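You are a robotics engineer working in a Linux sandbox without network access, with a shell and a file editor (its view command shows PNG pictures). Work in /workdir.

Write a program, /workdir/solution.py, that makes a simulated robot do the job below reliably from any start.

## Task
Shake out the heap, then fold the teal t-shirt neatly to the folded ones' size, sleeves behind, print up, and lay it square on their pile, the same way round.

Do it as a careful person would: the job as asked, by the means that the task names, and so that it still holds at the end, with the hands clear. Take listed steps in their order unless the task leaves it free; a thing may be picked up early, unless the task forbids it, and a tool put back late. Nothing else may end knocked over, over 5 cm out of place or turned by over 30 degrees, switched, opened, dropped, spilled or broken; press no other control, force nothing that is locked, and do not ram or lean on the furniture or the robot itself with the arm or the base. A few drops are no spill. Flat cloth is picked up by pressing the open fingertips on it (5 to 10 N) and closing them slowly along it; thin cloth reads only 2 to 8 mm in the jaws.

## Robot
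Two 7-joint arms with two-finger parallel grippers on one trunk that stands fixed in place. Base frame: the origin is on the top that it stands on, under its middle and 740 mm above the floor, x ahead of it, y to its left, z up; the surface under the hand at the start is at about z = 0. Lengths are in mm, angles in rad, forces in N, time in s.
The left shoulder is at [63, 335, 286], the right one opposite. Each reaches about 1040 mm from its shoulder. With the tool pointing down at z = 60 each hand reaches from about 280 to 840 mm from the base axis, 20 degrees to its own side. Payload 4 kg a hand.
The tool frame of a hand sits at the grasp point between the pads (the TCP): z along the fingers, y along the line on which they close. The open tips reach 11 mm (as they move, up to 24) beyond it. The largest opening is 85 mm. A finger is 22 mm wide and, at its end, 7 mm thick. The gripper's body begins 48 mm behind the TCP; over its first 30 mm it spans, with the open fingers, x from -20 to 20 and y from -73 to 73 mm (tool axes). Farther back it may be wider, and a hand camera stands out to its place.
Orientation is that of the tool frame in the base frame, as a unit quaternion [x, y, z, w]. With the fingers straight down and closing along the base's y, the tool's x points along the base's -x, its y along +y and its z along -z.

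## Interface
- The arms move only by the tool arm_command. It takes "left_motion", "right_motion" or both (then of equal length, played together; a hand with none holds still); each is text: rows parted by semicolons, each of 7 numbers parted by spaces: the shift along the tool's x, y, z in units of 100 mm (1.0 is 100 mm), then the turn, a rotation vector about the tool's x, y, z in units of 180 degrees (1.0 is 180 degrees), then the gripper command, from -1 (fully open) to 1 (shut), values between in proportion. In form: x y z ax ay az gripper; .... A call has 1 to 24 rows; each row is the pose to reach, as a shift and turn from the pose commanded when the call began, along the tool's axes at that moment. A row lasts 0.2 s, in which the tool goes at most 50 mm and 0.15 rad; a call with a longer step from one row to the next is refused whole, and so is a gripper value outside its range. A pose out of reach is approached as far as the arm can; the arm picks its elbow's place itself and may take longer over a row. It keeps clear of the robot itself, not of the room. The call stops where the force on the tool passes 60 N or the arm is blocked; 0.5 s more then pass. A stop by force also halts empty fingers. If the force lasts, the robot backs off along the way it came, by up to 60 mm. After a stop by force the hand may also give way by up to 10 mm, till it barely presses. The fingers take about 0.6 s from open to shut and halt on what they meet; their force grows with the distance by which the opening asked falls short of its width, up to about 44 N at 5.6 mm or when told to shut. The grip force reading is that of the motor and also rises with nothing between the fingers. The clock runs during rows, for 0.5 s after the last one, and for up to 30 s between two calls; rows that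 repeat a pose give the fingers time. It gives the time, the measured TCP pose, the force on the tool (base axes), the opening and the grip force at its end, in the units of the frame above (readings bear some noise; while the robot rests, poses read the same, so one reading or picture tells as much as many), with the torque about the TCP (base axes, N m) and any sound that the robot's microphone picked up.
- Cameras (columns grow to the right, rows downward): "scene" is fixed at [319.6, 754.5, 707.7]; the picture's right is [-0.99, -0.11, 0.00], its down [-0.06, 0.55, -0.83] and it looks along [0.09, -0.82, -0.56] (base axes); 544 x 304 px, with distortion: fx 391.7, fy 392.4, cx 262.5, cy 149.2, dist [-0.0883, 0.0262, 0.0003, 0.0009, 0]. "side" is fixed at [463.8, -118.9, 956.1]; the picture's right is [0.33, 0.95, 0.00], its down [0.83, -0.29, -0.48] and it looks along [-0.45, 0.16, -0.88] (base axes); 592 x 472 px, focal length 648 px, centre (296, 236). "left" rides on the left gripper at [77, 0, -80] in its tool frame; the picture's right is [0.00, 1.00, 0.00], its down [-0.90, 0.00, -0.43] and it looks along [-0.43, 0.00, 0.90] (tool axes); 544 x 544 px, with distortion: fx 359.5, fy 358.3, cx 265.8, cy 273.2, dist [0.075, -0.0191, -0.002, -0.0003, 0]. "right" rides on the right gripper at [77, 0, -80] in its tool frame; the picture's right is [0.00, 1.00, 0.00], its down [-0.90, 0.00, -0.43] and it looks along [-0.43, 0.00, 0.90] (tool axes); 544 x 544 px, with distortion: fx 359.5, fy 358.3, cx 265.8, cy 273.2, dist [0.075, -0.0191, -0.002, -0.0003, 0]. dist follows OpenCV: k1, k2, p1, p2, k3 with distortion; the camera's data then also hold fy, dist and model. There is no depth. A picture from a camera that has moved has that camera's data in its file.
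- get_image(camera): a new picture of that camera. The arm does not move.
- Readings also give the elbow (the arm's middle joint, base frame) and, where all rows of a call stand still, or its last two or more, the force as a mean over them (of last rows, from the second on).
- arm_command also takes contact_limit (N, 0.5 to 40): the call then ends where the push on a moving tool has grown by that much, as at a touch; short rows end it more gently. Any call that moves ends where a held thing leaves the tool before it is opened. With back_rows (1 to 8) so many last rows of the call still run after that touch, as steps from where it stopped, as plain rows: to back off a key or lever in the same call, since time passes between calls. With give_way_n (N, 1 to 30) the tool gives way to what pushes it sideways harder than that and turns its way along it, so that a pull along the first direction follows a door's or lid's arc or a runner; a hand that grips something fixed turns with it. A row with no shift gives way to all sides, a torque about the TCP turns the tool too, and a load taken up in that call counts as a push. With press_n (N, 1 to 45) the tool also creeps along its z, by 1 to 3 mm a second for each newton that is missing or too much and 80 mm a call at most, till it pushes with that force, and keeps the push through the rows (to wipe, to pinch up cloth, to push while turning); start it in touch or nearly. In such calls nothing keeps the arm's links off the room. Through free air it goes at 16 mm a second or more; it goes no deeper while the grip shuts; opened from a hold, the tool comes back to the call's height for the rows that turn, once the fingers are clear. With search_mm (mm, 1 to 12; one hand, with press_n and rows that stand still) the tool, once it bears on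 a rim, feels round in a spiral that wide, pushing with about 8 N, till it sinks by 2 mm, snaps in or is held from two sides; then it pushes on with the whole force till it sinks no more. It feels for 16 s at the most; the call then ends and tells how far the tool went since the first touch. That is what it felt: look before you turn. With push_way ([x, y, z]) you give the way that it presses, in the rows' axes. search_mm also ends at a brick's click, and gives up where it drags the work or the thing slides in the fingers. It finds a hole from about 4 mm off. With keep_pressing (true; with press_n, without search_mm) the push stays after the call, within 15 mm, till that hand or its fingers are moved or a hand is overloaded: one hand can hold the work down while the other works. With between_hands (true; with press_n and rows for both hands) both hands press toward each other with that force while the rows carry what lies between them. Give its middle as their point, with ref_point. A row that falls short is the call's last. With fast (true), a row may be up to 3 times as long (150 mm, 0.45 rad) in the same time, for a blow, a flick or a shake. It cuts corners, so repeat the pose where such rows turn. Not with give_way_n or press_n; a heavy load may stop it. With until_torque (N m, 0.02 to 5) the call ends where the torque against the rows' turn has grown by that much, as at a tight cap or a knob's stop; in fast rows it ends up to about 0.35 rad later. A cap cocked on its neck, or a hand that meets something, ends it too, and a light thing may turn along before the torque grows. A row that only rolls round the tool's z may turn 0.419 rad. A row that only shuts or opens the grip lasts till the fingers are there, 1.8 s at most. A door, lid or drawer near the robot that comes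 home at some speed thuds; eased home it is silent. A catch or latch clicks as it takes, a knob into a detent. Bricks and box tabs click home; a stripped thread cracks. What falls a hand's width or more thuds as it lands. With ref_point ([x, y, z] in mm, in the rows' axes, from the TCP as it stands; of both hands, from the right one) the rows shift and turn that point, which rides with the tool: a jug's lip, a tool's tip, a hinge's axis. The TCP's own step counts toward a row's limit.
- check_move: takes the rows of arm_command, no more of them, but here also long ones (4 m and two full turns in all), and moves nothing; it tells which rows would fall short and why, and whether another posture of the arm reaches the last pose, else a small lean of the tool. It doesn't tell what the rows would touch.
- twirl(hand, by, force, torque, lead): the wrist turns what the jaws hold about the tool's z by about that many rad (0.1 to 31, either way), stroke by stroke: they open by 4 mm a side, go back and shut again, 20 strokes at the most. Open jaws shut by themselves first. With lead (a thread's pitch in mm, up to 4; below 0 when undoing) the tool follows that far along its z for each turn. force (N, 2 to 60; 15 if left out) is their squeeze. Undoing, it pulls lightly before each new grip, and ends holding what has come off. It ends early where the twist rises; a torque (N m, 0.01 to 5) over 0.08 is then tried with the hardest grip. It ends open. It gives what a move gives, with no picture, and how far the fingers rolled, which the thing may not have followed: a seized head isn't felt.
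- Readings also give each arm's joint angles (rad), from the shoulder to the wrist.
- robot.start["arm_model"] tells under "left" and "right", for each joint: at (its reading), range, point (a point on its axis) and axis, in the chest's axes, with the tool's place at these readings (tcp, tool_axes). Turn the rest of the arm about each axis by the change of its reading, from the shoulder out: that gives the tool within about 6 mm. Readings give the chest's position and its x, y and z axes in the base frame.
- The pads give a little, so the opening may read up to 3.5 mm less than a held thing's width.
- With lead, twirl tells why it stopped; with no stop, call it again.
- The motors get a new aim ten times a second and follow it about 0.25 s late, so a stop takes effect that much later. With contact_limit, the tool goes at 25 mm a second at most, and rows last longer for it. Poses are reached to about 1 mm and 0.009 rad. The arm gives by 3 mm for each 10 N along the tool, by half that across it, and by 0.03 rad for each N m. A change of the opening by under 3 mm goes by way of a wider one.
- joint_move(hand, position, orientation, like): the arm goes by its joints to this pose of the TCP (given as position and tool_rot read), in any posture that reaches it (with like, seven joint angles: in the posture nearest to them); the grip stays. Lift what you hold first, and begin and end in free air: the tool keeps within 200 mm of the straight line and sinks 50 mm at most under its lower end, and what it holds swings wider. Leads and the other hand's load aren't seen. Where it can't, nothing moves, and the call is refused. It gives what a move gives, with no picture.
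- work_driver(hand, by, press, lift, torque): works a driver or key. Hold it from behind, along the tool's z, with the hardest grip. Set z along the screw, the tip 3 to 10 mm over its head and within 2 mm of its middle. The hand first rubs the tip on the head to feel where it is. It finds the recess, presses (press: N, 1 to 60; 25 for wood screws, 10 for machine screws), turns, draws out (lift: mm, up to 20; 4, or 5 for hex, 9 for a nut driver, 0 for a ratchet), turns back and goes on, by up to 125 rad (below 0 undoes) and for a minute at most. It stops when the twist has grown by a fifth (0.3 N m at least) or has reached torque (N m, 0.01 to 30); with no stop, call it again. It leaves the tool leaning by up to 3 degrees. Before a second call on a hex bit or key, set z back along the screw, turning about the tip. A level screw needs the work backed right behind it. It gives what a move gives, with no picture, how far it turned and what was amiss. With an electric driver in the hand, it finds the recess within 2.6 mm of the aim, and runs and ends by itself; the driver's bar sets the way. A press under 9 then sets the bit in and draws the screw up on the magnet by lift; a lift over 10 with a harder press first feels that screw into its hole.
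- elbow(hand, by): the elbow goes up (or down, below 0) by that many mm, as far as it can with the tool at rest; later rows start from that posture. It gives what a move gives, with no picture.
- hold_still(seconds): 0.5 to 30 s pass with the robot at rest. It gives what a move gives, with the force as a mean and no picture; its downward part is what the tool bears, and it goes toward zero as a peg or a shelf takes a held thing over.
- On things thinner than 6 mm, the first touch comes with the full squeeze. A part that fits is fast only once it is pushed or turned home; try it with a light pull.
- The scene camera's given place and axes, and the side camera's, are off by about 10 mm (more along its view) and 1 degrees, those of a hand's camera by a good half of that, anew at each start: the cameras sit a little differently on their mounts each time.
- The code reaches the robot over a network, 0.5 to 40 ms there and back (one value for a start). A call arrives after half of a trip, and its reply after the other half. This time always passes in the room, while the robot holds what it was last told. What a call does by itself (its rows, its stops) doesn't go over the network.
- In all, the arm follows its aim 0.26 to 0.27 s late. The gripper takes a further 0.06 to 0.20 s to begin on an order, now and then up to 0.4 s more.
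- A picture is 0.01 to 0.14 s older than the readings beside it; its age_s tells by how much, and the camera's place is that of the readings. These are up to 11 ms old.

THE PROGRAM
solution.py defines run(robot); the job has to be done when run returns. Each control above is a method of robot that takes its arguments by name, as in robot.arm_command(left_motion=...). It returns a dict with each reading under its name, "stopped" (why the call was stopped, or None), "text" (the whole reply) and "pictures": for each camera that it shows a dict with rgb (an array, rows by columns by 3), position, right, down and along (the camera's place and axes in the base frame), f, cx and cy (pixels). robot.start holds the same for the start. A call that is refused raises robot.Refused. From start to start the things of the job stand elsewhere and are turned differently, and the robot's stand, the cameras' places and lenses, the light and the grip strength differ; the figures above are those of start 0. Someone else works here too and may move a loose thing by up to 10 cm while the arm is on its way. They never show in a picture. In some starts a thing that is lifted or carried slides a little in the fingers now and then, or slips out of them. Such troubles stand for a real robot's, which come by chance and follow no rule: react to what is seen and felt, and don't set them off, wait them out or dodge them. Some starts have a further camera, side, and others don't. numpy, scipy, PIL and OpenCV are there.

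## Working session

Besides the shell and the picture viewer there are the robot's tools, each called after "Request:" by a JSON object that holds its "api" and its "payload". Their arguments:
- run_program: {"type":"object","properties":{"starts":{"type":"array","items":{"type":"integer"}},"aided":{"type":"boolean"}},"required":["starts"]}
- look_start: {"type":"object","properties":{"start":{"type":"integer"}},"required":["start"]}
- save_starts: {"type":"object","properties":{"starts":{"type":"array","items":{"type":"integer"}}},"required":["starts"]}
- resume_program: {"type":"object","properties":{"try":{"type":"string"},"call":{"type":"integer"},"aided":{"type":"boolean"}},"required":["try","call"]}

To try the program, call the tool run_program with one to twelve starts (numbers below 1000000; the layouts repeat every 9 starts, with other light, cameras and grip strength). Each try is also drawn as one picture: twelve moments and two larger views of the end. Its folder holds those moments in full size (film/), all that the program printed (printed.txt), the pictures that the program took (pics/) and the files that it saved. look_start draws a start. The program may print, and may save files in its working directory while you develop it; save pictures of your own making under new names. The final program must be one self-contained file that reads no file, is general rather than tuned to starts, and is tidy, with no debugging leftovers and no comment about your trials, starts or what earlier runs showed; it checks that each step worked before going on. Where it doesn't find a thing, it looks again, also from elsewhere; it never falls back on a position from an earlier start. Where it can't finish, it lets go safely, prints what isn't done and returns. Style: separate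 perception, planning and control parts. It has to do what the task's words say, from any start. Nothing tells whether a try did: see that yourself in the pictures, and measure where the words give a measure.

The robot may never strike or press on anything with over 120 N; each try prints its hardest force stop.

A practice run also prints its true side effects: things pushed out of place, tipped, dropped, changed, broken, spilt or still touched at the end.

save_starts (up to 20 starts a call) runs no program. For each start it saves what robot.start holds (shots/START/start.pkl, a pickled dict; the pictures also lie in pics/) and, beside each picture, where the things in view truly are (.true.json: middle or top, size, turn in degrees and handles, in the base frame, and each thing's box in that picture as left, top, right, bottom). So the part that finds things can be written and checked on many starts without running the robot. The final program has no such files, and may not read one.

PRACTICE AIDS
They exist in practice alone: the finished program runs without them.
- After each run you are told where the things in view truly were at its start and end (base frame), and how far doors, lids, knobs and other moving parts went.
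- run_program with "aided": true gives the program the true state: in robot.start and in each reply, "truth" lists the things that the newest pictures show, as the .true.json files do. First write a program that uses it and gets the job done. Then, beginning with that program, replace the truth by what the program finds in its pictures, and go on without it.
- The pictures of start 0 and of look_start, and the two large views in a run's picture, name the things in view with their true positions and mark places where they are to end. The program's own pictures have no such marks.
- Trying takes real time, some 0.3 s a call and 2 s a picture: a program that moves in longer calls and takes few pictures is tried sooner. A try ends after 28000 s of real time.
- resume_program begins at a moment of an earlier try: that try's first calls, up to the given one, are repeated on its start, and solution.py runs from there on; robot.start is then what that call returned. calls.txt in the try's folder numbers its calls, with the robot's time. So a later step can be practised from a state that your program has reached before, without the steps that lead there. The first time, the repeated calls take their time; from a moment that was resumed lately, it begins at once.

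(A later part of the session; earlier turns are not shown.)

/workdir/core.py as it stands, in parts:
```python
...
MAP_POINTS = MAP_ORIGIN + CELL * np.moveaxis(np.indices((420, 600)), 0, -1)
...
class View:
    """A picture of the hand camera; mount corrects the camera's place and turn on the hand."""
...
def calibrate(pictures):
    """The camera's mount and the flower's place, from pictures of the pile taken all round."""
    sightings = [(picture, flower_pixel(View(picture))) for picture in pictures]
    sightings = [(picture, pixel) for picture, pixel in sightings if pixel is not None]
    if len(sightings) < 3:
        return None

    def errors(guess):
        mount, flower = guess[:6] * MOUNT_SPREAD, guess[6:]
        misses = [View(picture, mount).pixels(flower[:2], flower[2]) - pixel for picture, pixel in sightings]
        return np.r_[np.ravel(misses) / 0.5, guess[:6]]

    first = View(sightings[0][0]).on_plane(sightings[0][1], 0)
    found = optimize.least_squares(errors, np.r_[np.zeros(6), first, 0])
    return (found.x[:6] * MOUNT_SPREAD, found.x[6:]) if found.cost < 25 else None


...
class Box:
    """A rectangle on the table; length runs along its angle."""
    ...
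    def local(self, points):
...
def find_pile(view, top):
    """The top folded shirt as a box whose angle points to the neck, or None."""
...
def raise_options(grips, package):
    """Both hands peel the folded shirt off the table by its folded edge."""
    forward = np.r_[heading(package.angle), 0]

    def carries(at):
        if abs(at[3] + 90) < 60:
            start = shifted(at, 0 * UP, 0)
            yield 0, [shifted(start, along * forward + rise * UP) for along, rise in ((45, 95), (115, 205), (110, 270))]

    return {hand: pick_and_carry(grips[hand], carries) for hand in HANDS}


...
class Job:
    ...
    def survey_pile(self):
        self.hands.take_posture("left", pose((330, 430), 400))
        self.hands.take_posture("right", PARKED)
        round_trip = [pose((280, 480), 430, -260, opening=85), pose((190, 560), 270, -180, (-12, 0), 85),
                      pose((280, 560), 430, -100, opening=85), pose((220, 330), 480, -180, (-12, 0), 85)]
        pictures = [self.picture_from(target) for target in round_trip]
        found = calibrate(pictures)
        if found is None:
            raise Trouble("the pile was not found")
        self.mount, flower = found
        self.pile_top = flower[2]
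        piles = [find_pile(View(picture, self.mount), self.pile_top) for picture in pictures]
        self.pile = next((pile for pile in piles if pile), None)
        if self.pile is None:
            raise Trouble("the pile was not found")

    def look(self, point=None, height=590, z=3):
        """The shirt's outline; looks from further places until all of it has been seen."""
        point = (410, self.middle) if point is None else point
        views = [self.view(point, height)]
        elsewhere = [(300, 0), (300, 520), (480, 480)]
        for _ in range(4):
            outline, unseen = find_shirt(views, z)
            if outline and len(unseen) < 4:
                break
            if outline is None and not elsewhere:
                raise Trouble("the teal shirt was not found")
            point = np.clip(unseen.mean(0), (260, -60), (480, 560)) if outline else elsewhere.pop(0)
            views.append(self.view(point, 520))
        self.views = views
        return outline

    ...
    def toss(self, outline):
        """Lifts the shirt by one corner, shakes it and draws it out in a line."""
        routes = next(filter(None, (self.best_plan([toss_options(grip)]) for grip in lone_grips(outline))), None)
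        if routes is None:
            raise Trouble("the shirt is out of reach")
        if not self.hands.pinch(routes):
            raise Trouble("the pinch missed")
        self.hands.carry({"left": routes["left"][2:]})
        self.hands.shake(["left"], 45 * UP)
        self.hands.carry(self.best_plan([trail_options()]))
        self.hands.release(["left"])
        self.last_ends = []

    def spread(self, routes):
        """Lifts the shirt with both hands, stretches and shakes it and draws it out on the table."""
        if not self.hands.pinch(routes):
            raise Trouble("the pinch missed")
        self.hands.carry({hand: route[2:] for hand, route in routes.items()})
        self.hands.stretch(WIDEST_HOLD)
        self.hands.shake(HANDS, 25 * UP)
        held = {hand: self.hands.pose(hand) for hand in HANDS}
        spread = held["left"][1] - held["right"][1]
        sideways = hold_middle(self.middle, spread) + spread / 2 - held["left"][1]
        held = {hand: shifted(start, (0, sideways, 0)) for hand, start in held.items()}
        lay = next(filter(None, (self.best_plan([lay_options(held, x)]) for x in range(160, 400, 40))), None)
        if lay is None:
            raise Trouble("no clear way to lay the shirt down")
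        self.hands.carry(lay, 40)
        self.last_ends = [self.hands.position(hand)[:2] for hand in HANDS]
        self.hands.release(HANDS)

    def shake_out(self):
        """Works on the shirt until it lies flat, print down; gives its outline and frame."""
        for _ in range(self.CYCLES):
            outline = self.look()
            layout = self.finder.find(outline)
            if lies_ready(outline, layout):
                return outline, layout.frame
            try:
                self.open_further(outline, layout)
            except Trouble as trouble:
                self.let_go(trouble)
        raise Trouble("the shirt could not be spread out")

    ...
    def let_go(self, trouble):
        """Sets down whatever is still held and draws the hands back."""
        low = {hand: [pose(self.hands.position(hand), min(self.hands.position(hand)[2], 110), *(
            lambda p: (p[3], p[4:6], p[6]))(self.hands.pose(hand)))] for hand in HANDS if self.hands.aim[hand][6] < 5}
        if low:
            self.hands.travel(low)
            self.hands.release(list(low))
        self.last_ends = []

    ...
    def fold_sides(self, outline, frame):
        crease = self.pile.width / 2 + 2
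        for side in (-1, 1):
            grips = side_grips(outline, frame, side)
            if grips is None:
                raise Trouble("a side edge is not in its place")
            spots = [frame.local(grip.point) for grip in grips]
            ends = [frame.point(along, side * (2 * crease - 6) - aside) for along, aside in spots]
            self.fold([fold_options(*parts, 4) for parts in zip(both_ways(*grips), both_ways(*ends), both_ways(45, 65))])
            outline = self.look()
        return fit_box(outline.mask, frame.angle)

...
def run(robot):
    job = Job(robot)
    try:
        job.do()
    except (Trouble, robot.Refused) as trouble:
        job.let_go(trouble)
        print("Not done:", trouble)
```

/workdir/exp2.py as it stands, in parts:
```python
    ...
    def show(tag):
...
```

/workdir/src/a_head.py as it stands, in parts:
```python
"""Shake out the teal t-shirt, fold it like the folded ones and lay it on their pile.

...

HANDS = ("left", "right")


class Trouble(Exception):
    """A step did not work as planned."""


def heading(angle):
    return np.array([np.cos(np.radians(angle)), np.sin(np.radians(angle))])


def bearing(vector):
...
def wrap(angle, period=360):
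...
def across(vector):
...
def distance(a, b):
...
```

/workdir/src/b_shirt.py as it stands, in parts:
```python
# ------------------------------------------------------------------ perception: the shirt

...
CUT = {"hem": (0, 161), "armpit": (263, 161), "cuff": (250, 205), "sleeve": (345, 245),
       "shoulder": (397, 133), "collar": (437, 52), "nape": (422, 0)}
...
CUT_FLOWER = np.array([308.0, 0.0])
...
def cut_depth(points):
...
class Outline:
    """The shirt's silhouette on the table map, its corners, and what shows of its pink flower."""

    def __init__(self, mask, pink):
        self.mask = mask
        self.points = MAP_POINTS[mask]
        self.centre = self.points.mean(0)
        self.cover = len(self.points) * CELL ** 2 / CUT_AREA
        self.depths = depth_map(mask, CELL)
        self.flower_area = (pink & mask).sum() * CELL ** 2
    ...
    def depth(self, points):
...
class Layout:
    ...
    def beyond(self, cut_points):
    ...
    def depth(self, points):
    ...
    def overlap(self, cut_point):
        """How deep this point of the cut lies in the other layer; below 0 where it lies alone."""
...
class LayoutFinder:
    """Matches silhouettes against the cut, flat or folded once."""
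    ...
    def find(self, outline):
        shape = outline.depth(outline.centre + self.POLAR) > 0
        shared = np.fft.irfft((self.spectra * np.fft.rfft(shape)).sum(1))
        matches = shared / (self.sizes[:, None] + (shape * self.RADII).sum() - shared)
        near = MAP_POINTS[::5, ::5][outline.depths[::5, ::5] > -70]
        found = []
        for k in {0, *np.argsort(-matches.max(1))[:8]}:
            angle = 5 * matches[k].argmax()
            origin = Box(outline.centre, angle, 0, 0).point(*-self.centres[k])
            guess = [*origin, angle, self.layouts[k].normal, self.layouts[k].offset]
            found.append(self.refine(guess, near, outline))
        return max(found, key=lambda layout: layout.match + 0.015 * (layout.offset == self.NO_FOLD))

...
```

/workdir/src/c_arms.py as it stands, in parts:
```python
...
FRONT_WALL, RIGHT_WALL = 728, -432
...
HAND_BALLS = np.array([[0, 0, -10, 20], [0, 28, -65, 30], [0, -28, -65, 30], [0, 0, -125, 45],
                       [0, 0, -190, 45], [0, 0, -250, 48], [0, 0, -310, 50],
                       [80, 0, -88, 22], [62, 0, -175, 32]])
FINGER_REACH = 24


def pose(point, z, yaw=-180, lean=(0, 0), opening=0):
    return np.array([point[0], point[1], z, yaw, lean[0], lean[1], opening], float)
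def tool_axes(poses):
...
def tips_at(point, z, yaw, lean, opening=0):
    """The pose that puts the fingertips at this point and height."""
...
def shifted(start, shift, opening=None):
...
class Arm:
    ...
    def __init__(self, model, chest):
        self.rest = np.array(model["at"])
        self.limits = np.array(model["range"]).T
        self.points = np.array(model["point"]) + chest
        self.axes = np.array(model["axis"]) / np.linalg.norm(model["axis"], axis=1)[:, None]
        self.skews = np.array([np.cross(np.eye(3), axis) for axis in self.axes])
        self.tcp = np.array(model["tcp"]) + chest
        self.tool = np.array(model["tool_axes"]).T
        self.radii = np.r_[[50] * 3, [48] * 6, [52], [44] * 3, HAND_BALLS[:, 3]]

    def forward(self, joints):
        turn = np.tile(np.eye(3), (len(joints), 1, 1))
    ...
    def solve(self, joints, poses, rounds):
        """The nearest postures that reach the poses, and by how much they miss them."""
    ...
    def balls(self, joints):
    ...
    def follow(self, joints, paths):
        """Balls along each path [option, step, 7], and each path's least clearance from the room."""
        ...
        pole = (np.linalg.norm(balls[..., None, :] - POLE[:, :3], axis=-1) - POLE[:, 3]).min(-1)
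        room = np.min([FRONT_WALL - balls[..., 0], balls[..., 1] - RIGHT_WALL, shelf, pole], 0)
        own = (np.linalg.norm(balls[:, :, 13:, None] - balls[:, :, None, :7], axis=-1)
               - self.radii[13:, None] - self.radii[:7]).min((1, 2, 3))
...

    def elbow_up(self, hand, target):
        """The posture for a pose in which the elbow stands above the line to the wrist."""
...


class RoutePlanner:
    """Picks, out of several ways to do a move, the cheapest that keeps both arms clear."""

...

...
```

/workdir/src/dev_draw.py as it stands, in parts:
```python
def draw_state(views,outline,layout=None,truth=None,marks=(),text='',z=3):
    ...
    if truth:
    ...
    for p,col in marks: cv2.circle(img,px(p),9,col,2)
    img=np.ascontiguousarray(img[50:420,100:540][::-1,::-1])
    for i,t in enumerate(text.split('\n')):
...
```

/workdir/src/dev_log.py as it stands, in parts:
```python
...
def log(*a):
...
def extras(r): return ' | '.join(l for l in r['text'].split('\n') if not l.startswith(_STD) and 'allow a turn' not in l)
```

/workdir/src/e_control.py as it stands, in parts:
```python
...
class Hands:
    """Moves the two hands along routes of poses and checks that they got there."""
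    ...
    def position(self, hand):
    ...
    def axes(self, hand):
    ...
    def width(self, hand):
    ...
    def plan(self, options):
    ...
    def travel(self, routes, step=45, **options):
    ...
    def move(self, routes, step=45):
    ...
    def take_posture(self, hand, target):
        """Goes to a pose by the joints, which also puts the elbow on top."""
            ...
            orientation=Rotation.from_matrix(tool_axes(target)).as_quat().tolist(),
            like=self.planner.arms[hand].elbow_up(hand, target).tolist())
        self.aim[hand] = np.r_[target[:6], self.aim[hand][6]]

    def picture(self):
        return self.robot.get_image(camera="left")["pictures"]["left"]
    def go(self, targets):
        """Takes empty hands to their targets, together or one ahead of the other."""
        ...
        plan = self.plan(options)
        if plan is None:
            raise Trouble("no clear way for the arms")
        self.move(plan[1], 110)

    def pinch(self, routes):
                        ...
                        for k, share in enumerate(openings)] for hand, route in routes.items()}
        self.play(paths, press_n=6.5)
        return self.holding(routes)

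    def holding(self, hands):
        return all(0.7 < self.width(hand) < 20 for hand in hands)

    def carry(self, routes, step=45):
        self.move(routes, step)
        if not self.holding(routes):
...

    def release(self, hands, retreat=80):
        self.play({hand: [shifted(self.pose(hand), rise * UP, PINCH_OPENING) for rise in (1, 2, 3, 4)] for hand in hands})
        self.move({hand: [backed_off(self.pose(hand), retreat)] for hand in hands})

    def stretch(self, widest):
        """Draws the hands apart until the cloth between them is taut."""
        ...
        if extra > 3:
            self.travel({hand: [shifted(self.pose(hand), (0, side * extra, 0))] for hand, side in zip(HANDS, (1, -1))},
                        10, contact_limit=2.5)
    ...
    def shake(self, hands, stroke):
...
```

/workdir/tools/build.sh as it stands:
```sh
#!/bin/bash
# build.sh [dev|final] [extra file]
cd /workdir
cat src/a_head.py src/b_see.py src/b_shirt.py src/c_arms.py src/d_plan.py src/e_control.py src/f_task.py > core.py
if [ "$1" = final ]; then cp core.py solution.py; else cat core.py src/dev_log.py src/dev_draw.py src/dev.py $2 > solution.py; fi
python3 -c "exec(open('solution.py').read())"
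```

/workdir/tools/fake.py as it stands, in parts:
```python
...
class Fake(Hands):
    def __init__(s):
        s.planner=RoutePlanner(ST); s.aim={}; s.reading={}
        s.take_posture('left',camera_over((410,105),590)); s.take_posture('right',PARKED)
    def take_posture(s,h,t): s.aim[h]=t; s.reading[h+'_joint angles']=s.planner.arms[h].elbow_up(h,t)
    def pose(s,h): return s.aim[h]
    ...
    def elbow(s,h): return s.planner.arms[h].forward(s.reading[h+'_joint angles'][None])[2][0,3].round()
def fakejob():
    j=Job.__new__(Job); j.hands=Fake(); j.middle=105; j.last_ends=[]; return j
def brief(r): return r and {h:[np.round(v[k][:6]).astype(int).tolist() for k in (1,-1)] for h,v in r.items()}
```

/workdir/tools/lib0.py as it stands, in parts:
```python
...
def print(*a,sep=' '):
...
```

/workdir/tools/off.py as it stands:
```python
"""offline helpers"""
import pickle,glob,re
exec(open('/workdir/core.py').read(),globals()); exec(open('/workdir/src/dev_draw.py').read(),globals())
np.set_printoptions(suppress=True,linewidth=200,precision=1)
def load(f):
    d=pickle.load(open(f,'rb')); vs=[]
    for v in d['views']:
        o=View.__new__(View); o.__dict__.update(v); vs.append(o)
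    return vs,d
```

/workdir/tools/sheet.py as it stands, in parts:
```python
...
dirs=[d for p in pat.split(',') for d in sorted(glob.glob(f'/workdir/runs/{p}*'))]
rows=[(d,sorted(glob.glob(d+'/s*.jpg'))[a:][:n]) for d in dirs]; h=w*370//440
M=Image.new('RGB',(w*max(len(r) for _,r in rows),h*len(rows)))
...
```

View /workdir/view/a.png

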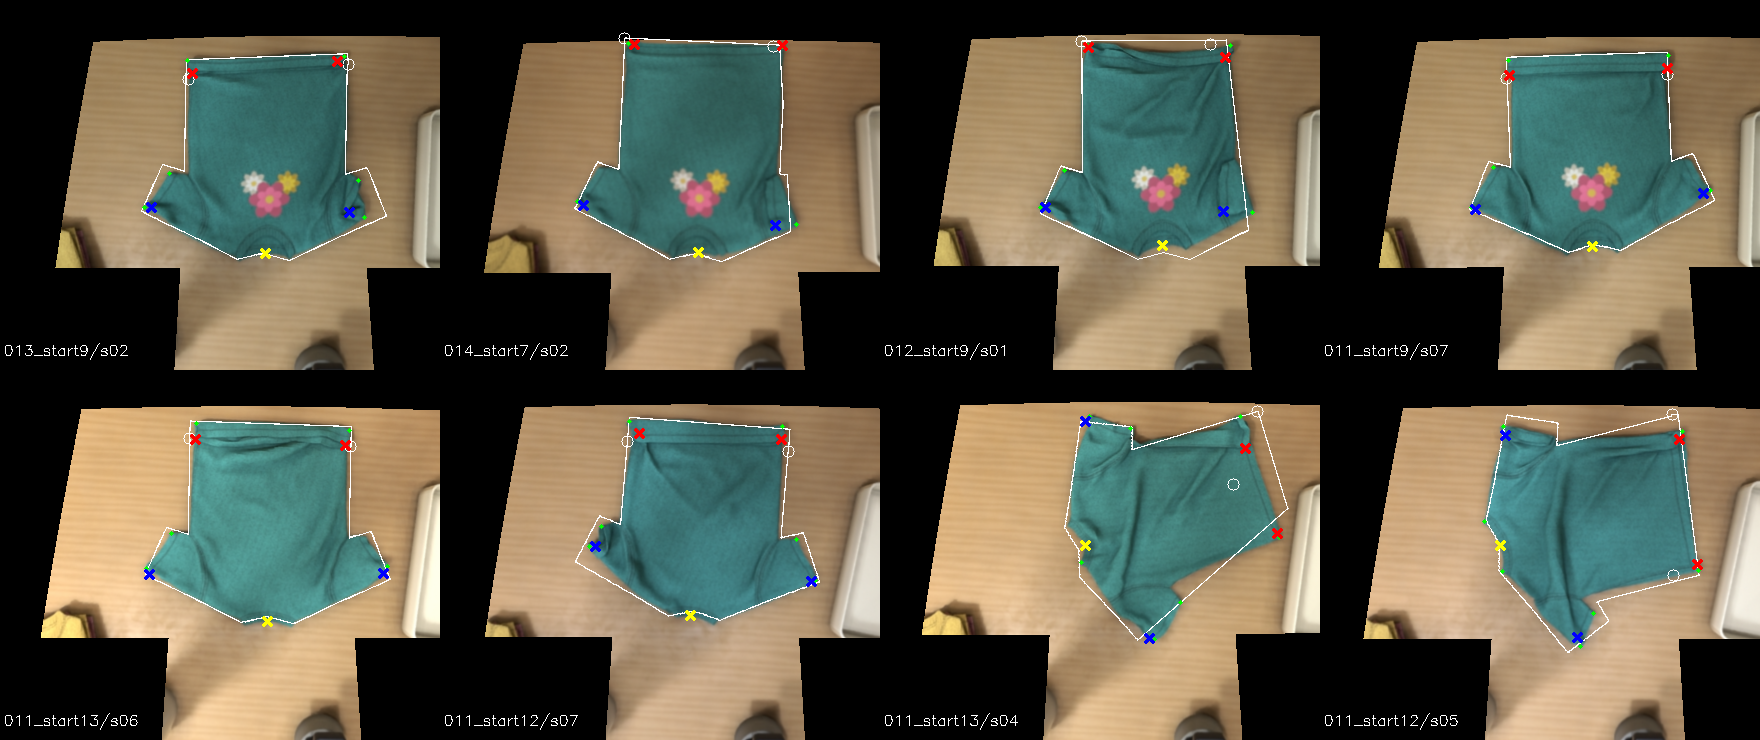

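```bash
cd /workdir; mkdir -p old && cp -r src old/src_v1
python3 - <<'E'
import re
def sub(f,a,b,n=1):
    s=open(f).read(); assert a in s,(f,a); open(f,'w').write(s.replace(a,b,n))
f='src/c_arms.py'
sub(f,'''        room = np.min([FRONT_WALL - balls[..., 0], balls[..., 1] - RIGHT_WALL, shelf, pole], 0)
''','''        room = np.min([FRONT_WALL - balls[..., 0], balls[..., 1] - RIGHT_WALL - self.bulge, shelf, pole], 0)
''')
sub(f,'''HAND_BALLS[:, 3]]
''','''HAND_BALLS[:, 3]]
        self.bulge = ELBOW_BULGE * (np.arange(len(self.radii)) == 9)
''')
sub(f,'FINGER_REACH = 24\n','FINGER_REACH = 24\nELBOW_BULGE = 48\nELBOW_Y = {"left": 335, "right": -225}\n')
s=open(f).read(); a=s.index('    def elbow_up'); b=s.index('class RoutePlanner')
open(f,'w').write(s[:a]+'''    def posture(self, target, elbow_y):
        """The posture for a pose in which the elbow stands on top, as near to this y as it can."""
        wrist = target[:3] + tool_axes(target) @ HAND_BALLS[6, :3]
        base = np.radians(bearing(wrist - self.points[1])) * self.axes[0, 2]
        seeds = np.array([[base + swivel, 0.4, -swivel, 1.6, 0, 1.1, 0] for swivel in np.linspace(-1, 1, 21)])
        joints, miss = self.solve(seeds, np.tile(target, (len(seeds), 1)), 30)
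        return joints[np.argmin(np.abs(self.forward(joints)[2][:, 3, 1] - elbow_y) + 20 * miss)]


'''+s[b:])

f='src/b_shirt.py'
sub(f,'0.015 * (layout.offset == self.NO_FOLD)','0.04 * (layout.offset == self.NO_FOLD)')
E
cat > src/d_plan.py <<'E'
# ------------------------------------------------------------------ planning: moves

UP = np.array([0, 0, 1.0])
PINCH_OPENING = 30
PARKED = pose((440, -160), 240, opening=PINCH_OPENING)
WORK_MIDDLE = np.array([410, 120])
HANG_X, HANG_Z = 360, 480
LAY_END_X = 588
WIDEST_HOLD = 540
PILE_PADDING = 9


@dataclass
class Grip:
    """A place to pinch: the jaws close along the axis, or turned from it by one of the turns."""
    point: np.ndarray
    axis: float
    top: float = 2
    turns: tuple = (0,)


def camera_over(point, height, yaw=-180):
    """The pose in which the hand camera looks down on the point from this height."""
    result = pose(point, height, yaw, 13 * heading(yaw), 85)
    result[:3] -= tool_axes(result) @ [77, 0, -80]
    return result


def pinch_poses(grip):
    """(cost, pose just over the cloth) for every way of taking a grip; both tips land together."""
    for turn, half_turns in itertools.product(grip.turns, range(-2, 3)):
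        yaw = wrap(grip.axis + turn - 90, 180) + 180 * half_turns
        for lean in (0, 10, -10, 18, -18, 26, -26) if -320 < yaw < -40 else ():
            cost = 0.5 * abs(turn) + 0.6 * abs(lean) + 0.03 * abs(yaw + 170)
            yield cost, tips_at(grip.point, grip.top + 10, yaw, lean * heading(yaw), PINCH_OPENING)


def backed_off(start, by, opening=None):
    return shifted(start, -by * tool_axes(start)[:, 2], opening)


def pick_and_carry(grip, carries):
    """Routes that come down on the grip and go on by each of carries(pose), with their costs."""
    return [(cost + extra, [backed_off(at, 80), at, *way])
            for cost, at in pinch_poses(grip) for extra, way in carries(at)]


def hold_middle(spread):
    return max(WORK_MIDDLE[1], spread / 2 - 90)


def lift_options(grips):
    """Both hands take their grips and raise them side by side, the left hand to the left."""
    line = grips["left"].point - grips["right"].point
    spread, turn = np.linalg.norm(line), wrap(90 - bearing(line))

    def lift(side):
        def carries(at):
            yaw = np.clip(at[3] + turn, -280, -80)
            hanging = pose((HANG_X, hold_middle(spread) + side * spread / 2), HANG_Z, yaw)
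            yield 0.3 * abs(yaw - at[3] - turn), [shifted(at, 70 * UP, 0), hanging]
        return carries

    return {hand: pick_and_carry(grips[hand], lift(side)) for hand, side in SIDES.items()}


def lay_options(held, first_x):
    """The hanging shirt touches down near the robot and is drawn out away from it. In the last
    waypoint the opened fingers brush the edge that they held flat."""
    spread = held["left"][1] - held["right"][1]
    options = {}
    for hand, side in SIDES.items():
        y, yaw = hold_middle(spread) + side * spread / 2, held[hand][3]
        options[hand] = [(0.3 * (abs(inward) - back), [
            pose((first_x, y), HANG_Z - 20, yaw, (0, inward)),
            pose((0.45 * first_x + 0.55 * LAY_END_X, y), 200, yaw),
            tips_at((LAY_END_X - 50, y), 30, yaw, (back, 0)),
            tips_at((LAY_END_X, y), 9, yaw, (back, 0)),
            tips_at((LAY_END_X + 40, y), 10, yaw, (back, 0), PINCH_OPENING)])
            for inward, back in itertools.product((0, 12, -12), (0, -10, -20))]
    return options


def toss_options(grip):
    """The left hand alone takes a grip and raises the shirt clear of the table."""
    def carries(at):
        yield 0, [shifted(at, 130 * UP, 0), pose((400, 110), 400, -180, (-20, 0)),
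                  pose((430, 110), 570, -180, (-45, 0))]
    return {"left": pick_and_carry(grip, carries)}


def trail_options():
    """The shirt that hangs from the left hand is drawn out in a line across the table."""
    return {"left": [(0, [pose((430, first_y), 480, -180, (-35, 0)), pose((430, 230), 170, -180, (-10, 0)),
                          tips_at((430, 410), 10, -180, (0, 0))]) for first_y in (-40, 0, 40)]}


def set_down_options(poses, holding):
    """Hands that still hold cloth lower it over the free middle of the table; the others give way."""
    options = {}
    for hand, side in SIDES.items():
        start = poses[hand]
        if hand in holding:
            ends = [pose(start[:2] + share * (WORK_MIDDLE - start[:2]), 90, start[3]) for share in (1, 0.7, 0.4, 0)]
        else:
            ends = [shifted(start, (0, side * away, 0)) for away in (0, 80, 160)]
        options[hand] = [(10 * rank, [shifted(end, max(start[2] - end[2], 0) / 2 * UP), end])
                         for rank, end in enumerate(ends)]
    return options


def fold_options(grips, ends, rises, top):
    """Each hand carries its grip in an arch and sets it down at its end."""
    def arch(hand):
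        def carries(at):
            for extra in [np.zeros(2), *(size * heading(way) for size in (10, 20) for way in (0, 90, 180, 270))]:
                start, end = shifted(at, -10 * UP, 0), tips_at(ends[hand], top + 6, at[3], at[4:6] + extra)
                yield 0.5 * np.linalg.norm(extra), [
                    shifted(start + (end - start) * (1 - np.cos(angle)) / 2, rises[hand] * np.sin(angle) * UP)
                    for angle in np.linspace(0, np.pi, 9)[1:]]
        return carries

    return {hand: pick_and_carry(grips[hand], arch(hand)) for hand in HANDS}


def raise_options(grips, package):
    """Both hands peel the folded shirt off the table by its folded edge."""
    forward = np.r_[heading(package.angle), 0]

    def carries(at):
        if abs(at[3] + 90) < 60:
            yield 0, [shifted(at, along * forward + rise * UP, 0)
                      for along, rise in ((45, 95), (115, 205), (110, 270))]

    return {hand: pick_and_carry(grips[hand], carries) for hand in HANDS}


def stack_options(pile, top, spread, short):
    """The hanging package is laid on the pile neck first, short of home by that much. The last
    two waypoints take the empty hands away."""
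    end = short - pile.length / 2 + 25
    steps = ((end + 200, top + 235), (end + 200, top + 190), (end + 85, top + 70), (end, top + 22))
    yaw = pile.angle - 90

    def way(side, first, last):
        leans = np.linspace(first, last, 4)[[0, 0, 2, 3]]
        down = [tips_at(pile.point(along, side * spread / 2), z, yaw, lean)
                for (along, z), lean in zip(steps, leans)]
        return [*down, backed_off(down[-1], 50, PINCH_OPENING), shifted(down[0], 0, PINCH_OPENING)]

    left = [(0.3 * lean, way(1, *[lean * heading(pile.angle + 90)] * 2)) for lean in (0, 8, 16, 24)]
    right = [(0.3 * (first + last), way(-1, first * heading(-105), last * heading(toward)))
             for first, last, toward in itertools.product((40, 48, 56, 64), (22, 30, 38), range(-90, -29, 15))]
    return {"left": left, "right": right}


def drag_options(grip, shift):
    def carries(at):
        yield 0, [shifted(at, step, 0) for step in (4 * UP, np.r_[shift, 4], np.r_[shift, -4])]
    return {"left": pick_and_carry(grip, carries)}


# ------------------------------------------------------------------ planning: where to take hold

def both_ways(first, second):
    return [{"left": first, "right": second}, {"left": second, "right": first}]


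def tip_grip(corner, axis, deeper):
    """A grip with both fingertips on the cloth of a corner."""
    return Grip(corner.point + (24 + deeper) * corner.inward, axis, 6, (0, 30, -30, 60, -60, 90))


def pair_grips(outline, pair, deeper):
    """Grips on two corners. Where an edge runs between them the jaws close across it and close
    to it, so that it stands up between them and comes to lie flat either way up."""
    grips = []
    for corner, other in (pair, pair[::-1]):
        line = bearing(other.point - corner.point)
        off_line = wrap(bearing(corner.inward) - line)
        inward = heading(line + 90 * np.sign(off_line))
        probes = corner.point + 19 * heading(line) + np.arange(20, -20, -1)[:, None] * inward
        outside = outline.depth(probes) < 0
        if 65 < corner.angle < 125 and abs(abs(off_line) - corner.angle / 2) < 25 and outside[-1] > outside[0]:
            edge = probes[outside.argmax()]
            grips.append(Grip(edge + (16 + deeper) * inward, bearing(inward), 2, (0, 20, -20, 40, -40)))
        else:
            grips.append(tip_grip(corner, line + 90, deeper))
    return grips


def free_corners(outline, layout):
    """The silhouette's corners that are corners of the cut lying alone, by (name, side)."""
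    found = {}
    if layout.match > 0.8:
        for name, side in itertools.product(("hem", "sleeve", "cuff", "shoulder"), (1, -1)):
            cut_point = np.array(CUT[name], float) * [1, side]
            place = layout.place(cut_point)
            corner = min(outline.corners, key=lambda c: distance(c.point, place) + 0.2 * c.angle)
            alone = layout.overlap(cut_point) < -15 or abs(layout.beyond(cut_point)) < 45
            if alone and distance(corner.point, place) < 55:
                found[name, side] = corner
    return found


def hem_corners(corners):
    """The hem's corners as (the left one, the right one), looking toward the neck, or None."""
    pair = [corners[key] for key in (("hem", 1), ("hem", -1)) if key in corners]
    if len(pair) < 2 or max(corner.angle for corner in pair) > 125:
        return None
    line = pair[0].point - pair[1].point
    if not 200 < np.linalg.norm(line) < 345:
        return None
    return pair if line @ across(pair[0].inward + pair[1].inward) > 0 else pair[::-1]


def print_is_up(outline, layout):
    """Whether the print side of the shirt's lower part is up; None if that does not show.
    A part that is folded over is taken to lie on top."""
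    shows = outline.flower is not None
    if layout.beyond(np.zeros(2)) > 0 and layout.offset < 150:
        return None
    if layout.beyond(CUT_FLOWER) > -25:
        return not shows
    if layout.overlap(CUT_FLOWER) > 15:
        return True if outline.flower_area > 2000 else None
    return shows


def are_ends(points, ends):
    return len(ends) == 2 and all(min(distance(point, end) for end in ends) < 70 for point in points)


def promise(outline, pair, last_ends):
    """Sharp corners far apart are likely true corners; cloth on both sides of them hangs folded."""
    first, second = pair
    share = np.mean((outline.points - first.point) @ across(second.point - first.point) > 0)
    return (distance(first.point, second.point) - 1.5 * (first.angle + second.angle)
            - 150 * min(share, 1 - share) - 300 * are_ends((first.point, second.point), last_ends))


def opening_holds(outline, layout, last_ends, deeper):
    """Two-handed holds that should open the shirt further, the most promising first. Each is a
    list of ways to share its grips between the hands. The hem comes first, taken so that the
    print will go down; a hold on one side brings the hem round to where that can be done."""
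    corners = free_corners(outline, layout)
    hem = hem_corners(corners)
    if hem and not are_ends([corner.point for corner in hem], last_ends):
        ways = both_ways(*pair_grips(outline, hem, deeper))
        face = print_is_up(outline, layout)
        yield ways if face is None else [ways[not face]]
    tops = ("sleeve", "shoulder", "cuff")
    names = [(("hem", side), (top, side)) for top in tops for side in (1, -1)]
    names += [((top, 1), (other, -1)) for top in tops for other in tops]
    known = [(corners[first], corners[second]) for first, second in names if {first, second} <= corners.keys()]
    known = [pair for pair in known if not are_ends([corner.point for corner in pair], last_ends)]
    others = sorted(itertools.combinations(outline.corners, 2), key=lambda pair: -promise(outline, pair, last_ends))
    for pair in known + others[:6]:
        if distance(pair[0].point, pair[1].point) > 190:
            yield both_ways(*pair_grips(outline, pair, deeper))


def lone_grips(outline, deeper):
    """Single grips, the sharpest and most outlying corner first."""
    ranked = sorted(outline.corners, key=lambda corner: corner.angle - 0.5 * distance(corner.point, outline.centre))
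    return [tip_grip(corner, bearing(corner.inward), deeper) for corner in ranked]


def flat_frame(outline, layout):
    """If the shirt lies flat, print down and with its neck toward the robot: its frame, which
    starts in the middle of the hem. Otherwise None."""
    rough = layout.frame
    if layout.match < 0.88 or outline.flower is not None or abs(wrap(rough.angle - 180)) > 12:
        return None
    body = fit_box(outline.mask & (rough.local(MAP_POINTS)[..., 0] < 235), rough.angle)
    centre = rough.local(body.centre)
    frame = Box(rough.point(centre[0] - body.length / 2, centre[1]), rough.angle, 0, body.width)
    needed = [frame.point(along, side * aside) for side in (1, -1) for along, aside in (
        (14, 0), (14, 70), (18, 138), (100, 142), (200, 142), (340, 150), (378, 115), (408, 52), (400, 0))]
    stray = cut_depth(frame.local(outline.points)).min()
    return frame if outline.depth(np.array(needed)).min() > -2 and stray > -30 else None


def side_grips(outline, frame, side, deeper):
    """Grips on one side edge of the flat shirt, at the hem and on the sleeve, or None."""
    def outermost(places):
        return next((frame.point(along, side * aside) for along, aside in places
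                     if outline.depth(frame.point(along, side * aside))[0] > 12 + deeper), None)

    hem = outermost((24 + deeper, aside) for aside in range(170, 110, -2))
    sleeve = outermost((along, aside) for aside in range(200, 125, -4) for along in range(372, 335, -4))
    if hem is None or sleeve is None:
        return None
    axis = frame.angle + 90
    return Grip(hem, axis, 2, (0, 20, -20)), Grip(sleeve, axis, 2, (0, 20, -20, 40, -40))


def side_profile(outline, frame, side):
    """How far the silhouette reaches to one side of the frame, from the hem up to the shoulder."""
    along, aside = frame.local(outline.points).T
    return np.array([np.max(side * aside[np.abs(along - level) < 12], initial=0) for level in range(25, 390, 24)])


E
python3 - <<'E'
def sub(f,a,b,n=1):
    s=open(f).read(); assert a in s,(f,a); open(f,'w').write(s.replace(a,b,n))
sub('/workdir/src/a_head.py','HANDS = ("left", "right")\n','HANDS = ("left", "right")\nSIDES = {"left": 1, "right": -1}\n')
sub('/workdir/src/a_head.py','''    """A step did not work as planned."""
''','''    """A step did not work as planned."""


class Missed(Trouble):
    """A pinch caught no cloth; the shirt still lies as it did."""
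''')
f='/workdir/src/e_control.py'
sub(f,'elbow_up(hand, target)','posture(target, ELBOW_Y[hand])')
sub(f,'''    def picture(self):''','''    def mend_posture(self, hand):
        """Brings back an elbow that has wandered, with the hand staying where it is."""
        if abs(self.reading[hand + "_elbow"][1] - ELBOW_Y[hand]) > 45:
            self.take_posture(hand, self.aim[hand])

    def picture(self):''')
sub(f,'''        if plan is None:
            raise Trouble("no clear way for the arms")
        self.move(plan[1], 110)
''','''        if plan:
            return self.move(plan[1], 110)
        for hand, target in targets.items():
            self.take_posture(hand, target)
''')
sub(f,'''        self.play(paths, press_n=6.5)
        return self.holding(routes)

    def holding(self, hands):
        return all(0.7 < self.width(hand) < 20 for hand in hands)
''','''        self.play(paths, press_n=6.5)
        if not self.holding(routes, 1.25):
            self.release(routes)
            raise Missed("a pinch caught no cloth")

    def holding(self, hands, least=0.6):
        return all(least < self.width(hand) < 20 for hand in hands)
''')
sub(f,'''    def release(self, hands, retreat=80):
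        self.play({hand: [shifted(self.pose(hand), rise * UP, PINCH_OPENING) for rise in (1, 2, 3, 4)] for hand in hands})
        self.move({hand: [backed_off(self.pose(hand), retreat)] for hand in hands})
''','''    def open(self, hands):
        self.play({hand: [shifted(self.pose(hand), 0.5 * row * UP, PINCH_OPENING) for row in range(1, 5)]
                   for hand in hands})

    def retreat(self, hands, by=80):
        self.move({hand: [backed_off(self.pose(hand), by)] for hand in hands})

    def release(self, hands, retreat=80):
        self.open(hands)
        self.retreat(hands, retreat)
''')
s=open(f).read().replace('zip(HANDS, (1, -1))','SIDES.items()'); open(f,'w').write(s)
E
cat > src/f_task.py <<'E'
# ------------------------------------------------------------------ the job

class Job:
    def __init__(self, robot):
        self.hands = Hands(robot)
        self.finder = LayoutFinder()
        self.mount = np.zeros(6)
        self.pile = self.pile_top = None
        self.last_ends = []

    # ---- looking

    def picture_from(self, target):
        self.hands.go({"right": PARKED, "left": target})
        self.hands.mend_posture("right")
        return self.hands.picture()

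    def view(self, point, height):
        return View(self.picture_from(camera_over(point, height)), self.mount)

    def survey_pile(self):
        self.hands.take_posture("left", pose((330, 430), 400))
        self.hands.take_posture("right", PARKED)
        round_trip = [pose((280, 480), 430, -260, opening=85), pose((190, 560), 270, -180, (-12, 0), 85),
                      pose((280, 560), 430, -100, opening=85), pose((220, 330), 480, -180, (-12, 0), 85)]
        pictures = [self.picture_from(target) for target in round_trip]
        found = calibrate(pictures)
        if found is None:
            raise Trouble("the pile was not found")
        self.mount, flower = found
        self.pile_top = flower[2]
        piles = [find_pile(View(picture, self.mount), self.pile_top) for picture in pictures]
        self.pile = next((pile for pile in piles if pile), None)
        if self.pile is None:
            raise Trouble("the pile was not found")

    def look(self, point=WORK_MIDDLE, height=590, z=3):
        """The shirt's outline; looks from further places until all of it has been seen."""
        views = [self.view(point, height)]
        if point is WORK_MIDDLE:
            self.hands.mend_posture("left")
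        elsewhere = [(300, 0), (300, 520), (480, 480)]
        for _ in range(4):
            outline, unseen = find_shirt(views, z)
            if outline and len(unseen) < 4:
                break
            if outline is None and not elsewhere:
                raise Trouble("the teal shirt was not found")
            point = np.clip(unseen.mean(0), (260, -20), (480, 560)) if outline else elsewhere.pop(0)
            views.append(self.view(point, 560))
        return outline

    def best_plan(self, choices):
        plans = [plan for plan in map(self.hands.plan, choices) if plan]
        return min(plans, key=lambda plan: plan[0])[1] if plans else None

    def first_plan(self, alternatives, what):
        routes = next(filter(None, map(self.best_plan, alternatives)), None)
        if routes is None:
            raise Trouble(what + " is out of reach")
        return routes

    def pick(self, routes, step=45):
        self.hands.pinch(routes)
        self.hands.carry({hand: route[2:] for hand, route in routes.items()}, step)

    @staticmethod
    def insist(step):
        """Does a step that begins with a look and a pinch; after a miss it pinches further in."""
        for deeper in (0, 4, 9):
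            try:
                return step(deeper)
            except Missed:
                continue
        raise Trouble("the cloth could not be pinched")

    def let_go(self):
        """Sets down whatever is still held and draws the hands back."""
        hands = self.hands
        holding = [hand for hand in HANDS if hands.holding([hand])]
        if any(hands.position(hand)[2] > 100 for hand in holding):
            routes = self.best_plan([set_down_options({hand: hands.pose(hand) for hand in HANDS}, holding)])
            if routes:
                hands.travel(routes)
        hands.open(HANDS)
        low = [hand for hand in HANDS if hands.position(hand)[2] < 150]
        if low:
            hands.travel({hand: [backed_off(hands.pose(hand), 80)] for hand in low})
        self.last_ends = []

    # ---- shaking out

    def toss(self, outline, deeper):
        """Lifts the shirt by one corner, shakes it and draws it out in a line."""
        self.pick(self.first_plan(([toss_options(grip)] for grip in lone_grips(outline, deeper)), "the shirt"))
        self.hands.shake(["left"], 45 * UP)
        self.hands.carry(self.first_plan([[trail_options()]], "the table"))
        self.hands.release(["left"])
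        self.last_ends = []

    def spread(self, routes):
        """Lifts the shirt with both hands, stretches and shakes it and draws it out on the table."""
        self.pick(routes)
        self.hands.stretch(WIDEST_HOLD)
        self.hands.shake(HANDS, 25 * UP)
        held = {hand: self.hands.pose(hand) for hand in HANDS}
        lay = self.first_plan(([lay_options(held, first_x)] for first_x in range(160, 400, 30)), "the table")
        self.hands.carry({hand: route[:-1] for hand, route in lay.items()}, 40)
        self.last_ends = [self.hands.position(hand)[:2] for hand in HANDS]
        self.hands.open(HANDS)
        self.hands.move({hand: route[-1:] for hand, route in lay.items()}, 15)
        self.hands.retreat(HANDS)

    def open_further(self, deeper):
        """Gives the shirt's frame if it lies ready for folding; otherwise works on it once."""
        outline = self.look()
        layout = self.finder.find(outline)
        frame = flat_frame(outline, layout)
        if frame:
            return outline, frame
        holds = opening_holds(outline, layout, self.last_ends, deeper) if outline.span > 320 else ()
        plans = (self.best_plan(map(lift_options, ways)) for ways in holds)
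        routes = next(filter(None, plans), None)
        return self.spread(routes) if routes else self.toss(outline, deeper)

    CYCLES = 9

    def shake_out(self):
        """Works on the shirt until it lies flat, print down; gives its outline and frame."""
        for _ in range(self.CYCLES):
            try:
                flat = self.insist(self.open_further)
                if flat:
                    return flat
            except Trouble as trouble:
                self.let_go()
        raise Trouble("the shirt could not be spread out")

    # ---- folding

    def fold(self, choices):
        self.pick(self.first_plan([choices], "the fold"))
        self.hands.release(HANDS)

    def fold_side(self, outline, frame, side):
        crease = self.pile.width / 2 + 2

        def step(deeper):
            grips = side_grips(self.look() if deeper else outline, frame, side, deeper)
            if grips is None:
                raise Trouble("a side edge is not in its place")
            spots = [frame.local(grip.point) for grip in grips]
            ends = [frame.point(along, side * (2 * crease - 6) - aside) for along, aside in spots]
            rises = [0.75 * (abs(aside) - crease) for _, aside in spots]
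            self.fold([fold_options(*parts, 4)
                       for parts in zip(both_ways(*grips), both_ways(*ends), both_ways(*rises))])

        self.insist(step)
        return self.look()

    def fold_in_half(self, outline, frame):
        def step(deeper):
            strip = fit_box((self.look() if deeper else outline).mask, frame.angle)
            hem = -strip.length / 2
            crease = strip.length / 2 - self.pile.length - 3
            grips = {hand: Grip(strip.point(hem + 10 + deeper, -68 * side), strip.angle, 6)
                     for hand, side in SIDES.items()}
            ends = {hand: strip.point(2 * crease - hem - 35, -68 * side) for hand, side in SIDES.items()}
            self.fold([fold_options(grips, ends, dict.fromkeys(HANDS, 150), 16)])

        self.insist(step)
        return fit_box(self.look(z=10).mask, frame.angle)

    def stack(self, package):
        top = self.pile_top + PILE_PADDING
        grips = {hand: Grip(package.point(8 - package.length / 2, -66 * side), package.angle, 10)
                 for hand, side in SIDES.items()}
        self.pick(self.first_plan([[raise_options(grips, package)]], "the folded shirt"), 35)
        lay = self.first_plan(([stack_options(self.pile, top, 132, short)] for short in range(0, 140, 15)),
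                              "the pile")
        self.hands.carry({hand: route[:1] for hand, route in lay.items()}, 35)
        self.hands.travel({hand: route[1:-2] for hand, route in lay.items()}, 25)
        self.hands.release(HANDS, 50)
        self.hands.move({hand: route[-1:] for hand, route in lay.items()})

    def square_up(self):
        top = self.pile_top + PILE_PADDING
        for _ in range(3):
            outline = self.look(self.pile.point(60), 500, top + 6)
            package = fit_box(outline.mask, self.pile.angle)
            edge = package.point(-package.length / 2)
            shift = self.pile.point(-self.pile.length / 2 - 2) - edge
            if shift @ heading(self.pile.angle) > -10:
                return package
            grip = Grip(package.point(8 - package.length / 2), package.angle, top + 10)
            self.pick(self.first_plan([[drag_options(grip, shift + 8 * heading(self.pile.angle))]], "the pile"), 15)
            self.hands.release(["left"])

    def do(self):
        self.survey_pile()
        outline, frame = self.shake_out()
        for side in (-1, 1):
            outline = self.fold_side(outline, frame, side)
        self.stack(self.fold_in_half(outline, frame))
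        self.square_up()


def run(robot):
    job = Job(robot)
    try:
        job.do()
    except (Trouble, robot.Refused) as trouble:
        job.let_go()
        print("Not done:", trouble)
E
cat > src/dev.py <<'E'
# ---- development hooks
_D={'n':0,'truth':None,'last':None,'things':{},'views':None,'frame':None}
def _save():
    if _D['last']:
        views,o,L,truth,marks,text,z=_D['last']
        cv2.imwrite('s%02d.jpg'%_D['n'],draw_state(views,o,L,truth,marks,text,z)[...,::-1],[cv2.IMWRITE_JPEG_QUALITY,92])
def _picture(self):
    r=self.robot.get_image(camera='left')
    for t in r.get('truth') or []:
        if t['name'].startswith('teal'): _D['truth']=t
        else:
            old=_D['things'].get(t['name'])
            if old and distance(old['centre'],t['centre'])>4: log('MOVED',t['name'],old['centre'],t['centre'])
            _D['things'][t['name']]=t
    return r['pictures']['left']
Hands.picture=_picture
_find_shirt=find_shirt
def find_shirt(views,z): _D['views']=list(views); return _find_shirt(views,z)
_look=Job.look
def look(self,point=WORK_MIDDLE,height=590,z=3):
    o=_look(self,point,height,z); _D['n']+=1; L=self.finder.find(o); t=_D['truth']; r=self.hands.reading
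    text='%d t%.0f cov %.2f m %.2f fl %.0f'%(_D['n'],r['clock'],o.cover,L.match,o.flower_area)
    _D['last']=[_D['views'],o,L if L.match>.75 and not _D['frame'] else None,t,[],text,z]; _save()
    _pk.dump(dict(views=[v.__dict__ for v in _D['views']],truth=t,z=z,mount=self.mount,pile_top=self.pile_top,last_ends=self.last_ends,pile=self.pile.__dict__,things=_D['things'],frame=_D['frame'] and _D['frame'].__dict__),open('s%02d.pkl'%_D['n'],'wb'))
    log('LOOK',text,'v',len(_D['views']),'top',t and t['top_z'])
    if _D['frame'] and z==3: log('   profile',*[side_profile(o,_D['frame'],s).round().astype(int) for s in (-1,1)])
    return o
Job.look=look
_flat_frame=flat_frame
def flat_frame(*a):
    f=_D['frame']=_flat_frame(*a)
    if f: log('FLAT',f.centre,f.angle,f.width)
    return f
_pinch=Hands.pinch
def pinch(self,routes,*a,**k):
    if _D['last']:
        _D['last'][4]+=[(v[1],(255,0,255) if h=='left' else (255,160,0)) for h,v in routes.items()]; _save()
    return _pinch(self,routes,*a,**k)
Hands.pinch=pinch
_play=Hands.play
def play(self,paths,**o):
    t0=self.reading['clock']; s=_play(self,paths,**o); r=self.reading
    x=' | '.join(l for l in extras(r).split(' | ') if l and 'hardest press' not in l and 'changed by as much' not in l)
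    if 'press_n' in o: log(' pinch %.0fs'%(r['clock']-t0),*[(h[0],self.pose(h)[:6].round().astype(int).tolist(),self.width(h),r[h+'_wrist_force'][2]) for h in paths])
    if x or s and 'changed by as much' not in s: log('  play',list(o),s,'|',x[:200])
    if r['right_elbow'][1]<-335: log('  ELBOW',r['right_elbow'],self.pose('right'))
    return s
Hands.play=play
_open=Hands.open
def _opn(self,hands): log('  open',*[(h[0],self.pose(h)[:6].round().astype(int).tolist(),self.width(h)) for h in hands]); _open(self,hands)
Hands.open=_opn
_tp=Hands.take_posture
def tp(self,h,t): e=self.reading[h+'_elbow']; _tp(self,h,t); log('  posture',h,e,self.reading[h+'_elbow'],self.reading['stopped'] or '')
Hands.take_posture=tp
_stretch=Hands.stretch
def stretch(self,*a):
    d=distance(self.position('left'),self.position('right')); _stretch(self,*a)
    log('  stretch %.0f -> %.0f'%(d,distance(self.position('left'),self.position('right'))),[self.width(h) for h in HANDS])
Hands.stretch=stretch
def _tinit(self,*a): log('TROUBLE',*a); Exception.__init__(self,*a)
Trouble.__init__=_tinit
_fit_box=fit_box
def fit_box(*a):
    b=_fit_box(*a); log('  box',b.centre,b.angle,b.length,b.width); return b
_init=Job.__init__
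def init(self,robot): _D['job']=self; _init(self,robot)
Job.__init__=init
_run=run
def run(robot):
    try: _run(robot)
    except Exception:
        import traceback; log('CRASH',traceback.format_exc())
    j=_D['job']; log('END',j.hands.reading['clock'],_D['truth'])
E
python3 - <<'E'
def sub(f,a,b,n=1):
    s=open(f).read(); assert a in s,(f,a); open(f,'w').write(s.replace(a,b,n))
sub('/workdir/tools/fake.py','elbow_up(h,t)','posture(t,ELBOW_Y[h])')
sub('/workdir/tools/fake.py','camera_over((410,105),590)','camera_over(WORK_MIDDLE,590)')
sub('/workdir/tools/fake.py','''    def stretch''','''    def mend_posture(s,h): s.take_posture(h,s.aim[h]) if abs(s.elbow(h)[1]-ELBOW_Y[h])>45 else 0
    def stretch''')
sub('/workdir/src/dev_draw.py','img[50:420,100:540]','img[50:420,110:580]')
sub('/workdir/tools/sheet.py','w*370//440','w*370//470')
E
tools/build.sh dev
cat > /tmp/t.py <<'E'
exec(open('/workdir/tools/off.py').read()); exec(open('/workdir/tools/fake.py').read())
F=LayoutFinder(); ims=[]
fs=sorted(glob.glob('/workdir/runs/011_start*/s0[2-7].pkl'))[::2]+['/workdir/runs/013_start9/s02.pkl','/workdir/runs/014_start7/s02.pkl']
for f in fs:
    vs,d=load(f); o,u=find_shirt(vs,3); L=F.find(o); j=fakejob(); j.finder=F; t0=time.time()
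    fr=flat_frame(o,L); routes=None; k=-1
    if o.span>320:
      for k,ways in enumerate(opening_holds(o,L,d['last_ends'],0)):
        routes=j.best_plan(map(lift_options,ways))
        if routes: break
    marks=[]; txt=f[14:-4]+' k%d %s'%(k,'FLAT' if fr else ''); 
    if routes:
        marks=[(v[1],(255,0,255) if h=='left' else (255,160,0)) for h,v in routes.items()]
        try: j.spread(routes); txt+=' ok'
        except Trouble as e: txt+=str(e)
    txt+='\nm%.2f face %s'%(L.match,print_is_up(o,L) if hem_corners(free_corners(o,L)) else '-')
    im=draw_state(vs,o,L if L.match>.8 else None,d['truth'],marks,txt)
    for v,c in marks:
        a=tool_axes(v)[:2,1]*18; px=lambda p:(int(round(469-((p[1]+440)/2-110))),int(round(369-((p[0]+100)/2-50))))
        cv2.line(im,px(v[:2]-a),px(v[:2]+a),c,2)
    ims.append(cv2.resize(im,(300,236),interpolation=cv2.INTER_AREA)); print(txt.replace('\n',' '),'%.1fs'%(time.time()-t0))
while len(ims)%6: ims.append(ims[0]*0)
cv2.imwrite('/workdir/view/a.png',np.vstack([np.hstack(ims[i:i+6]) for i in range(0,len(ims),6)])[...,::-1])
E
python3 /tmp/t.py | pr -2 -t -w 140
```

```text
011_start0/s02 k0  ok m0.68 face - 0.7s				      011_start4/s06 k1	 ok m0.95 face False 1.5s
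011_start0/s04 k0  ok m0.94 face True 0.4s			      011_start5/s02 k0	 ok m0.62 face - 0.6s
011_start0/s06 k0  ok m0.92 face True 0.4s			      011_start5/s04 k0	 ok m0.87 face - 0.7s
011_start1/s02 k0  ok m0.62 face - 0.6s				      011_start6/s02 k-1  m0.57 face - 0.0s
011_start1/s04 k0  ok m0.58 face - 1.3s				      011_start6/s04 k-1  m0.61 face - 0.0s
011_start12/s03 k0  ok m0.65 face - 0.6s			      011_start6/s06 k0	 ok m0.85 face - 0.5s
011_start12/s05 k0  ok m0.89 face - 0.4s			      011_start7/s02 k0	 ok m0.67 face - 0.6s
011_start12/s07 k0  ok m0.93 face - 0.4s			      011_start7/s04 k1	 ok m0.93 face True 0.8s
011_start13/s03 k0  ok m0.94 face - 0.5s			      011_start7/s06 k0	 ok m0.92 face - 0.4s
011_start13/s05 k0  ok m0.94 face True 0.3s			      011_start8/s02 k0	 ok m0.76 face - 0.7s
011_start13/s07 k0  ok m0.95 face True 0.3s			      011_start8/s04 k-1  m0.59 face - 0.0s
011_start2/s03 k-1  m0.56 face - 0.1s				      011_start8/s06 k0	 ok m0.80 face - 0.6s
011_start2/s05 k-1  m0.55 face - 0.1s				      011_start9/s02 k0	 ok m0.64 face - 0.7s
011_start2/s07 k0  ok m0.87 face - 0.5s				      011_start9/s04 k0	 ok m0.93 face - 0.5s
011_start3/s03 k0  ok m0.95 face - 0.5s				      011_start9/s06 k1	 ok m0.94 face False 1.4s
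011_start4/s02 k0  ok m0.55 face - 0.6s				      013_start9/s02 k1	 ok m0.94 face True 0.7s
011_start4/s04 k-1  m0.45 face - 0.0s				      014_start7/s02 k1	 ok m0.92 face True 0.6s
```

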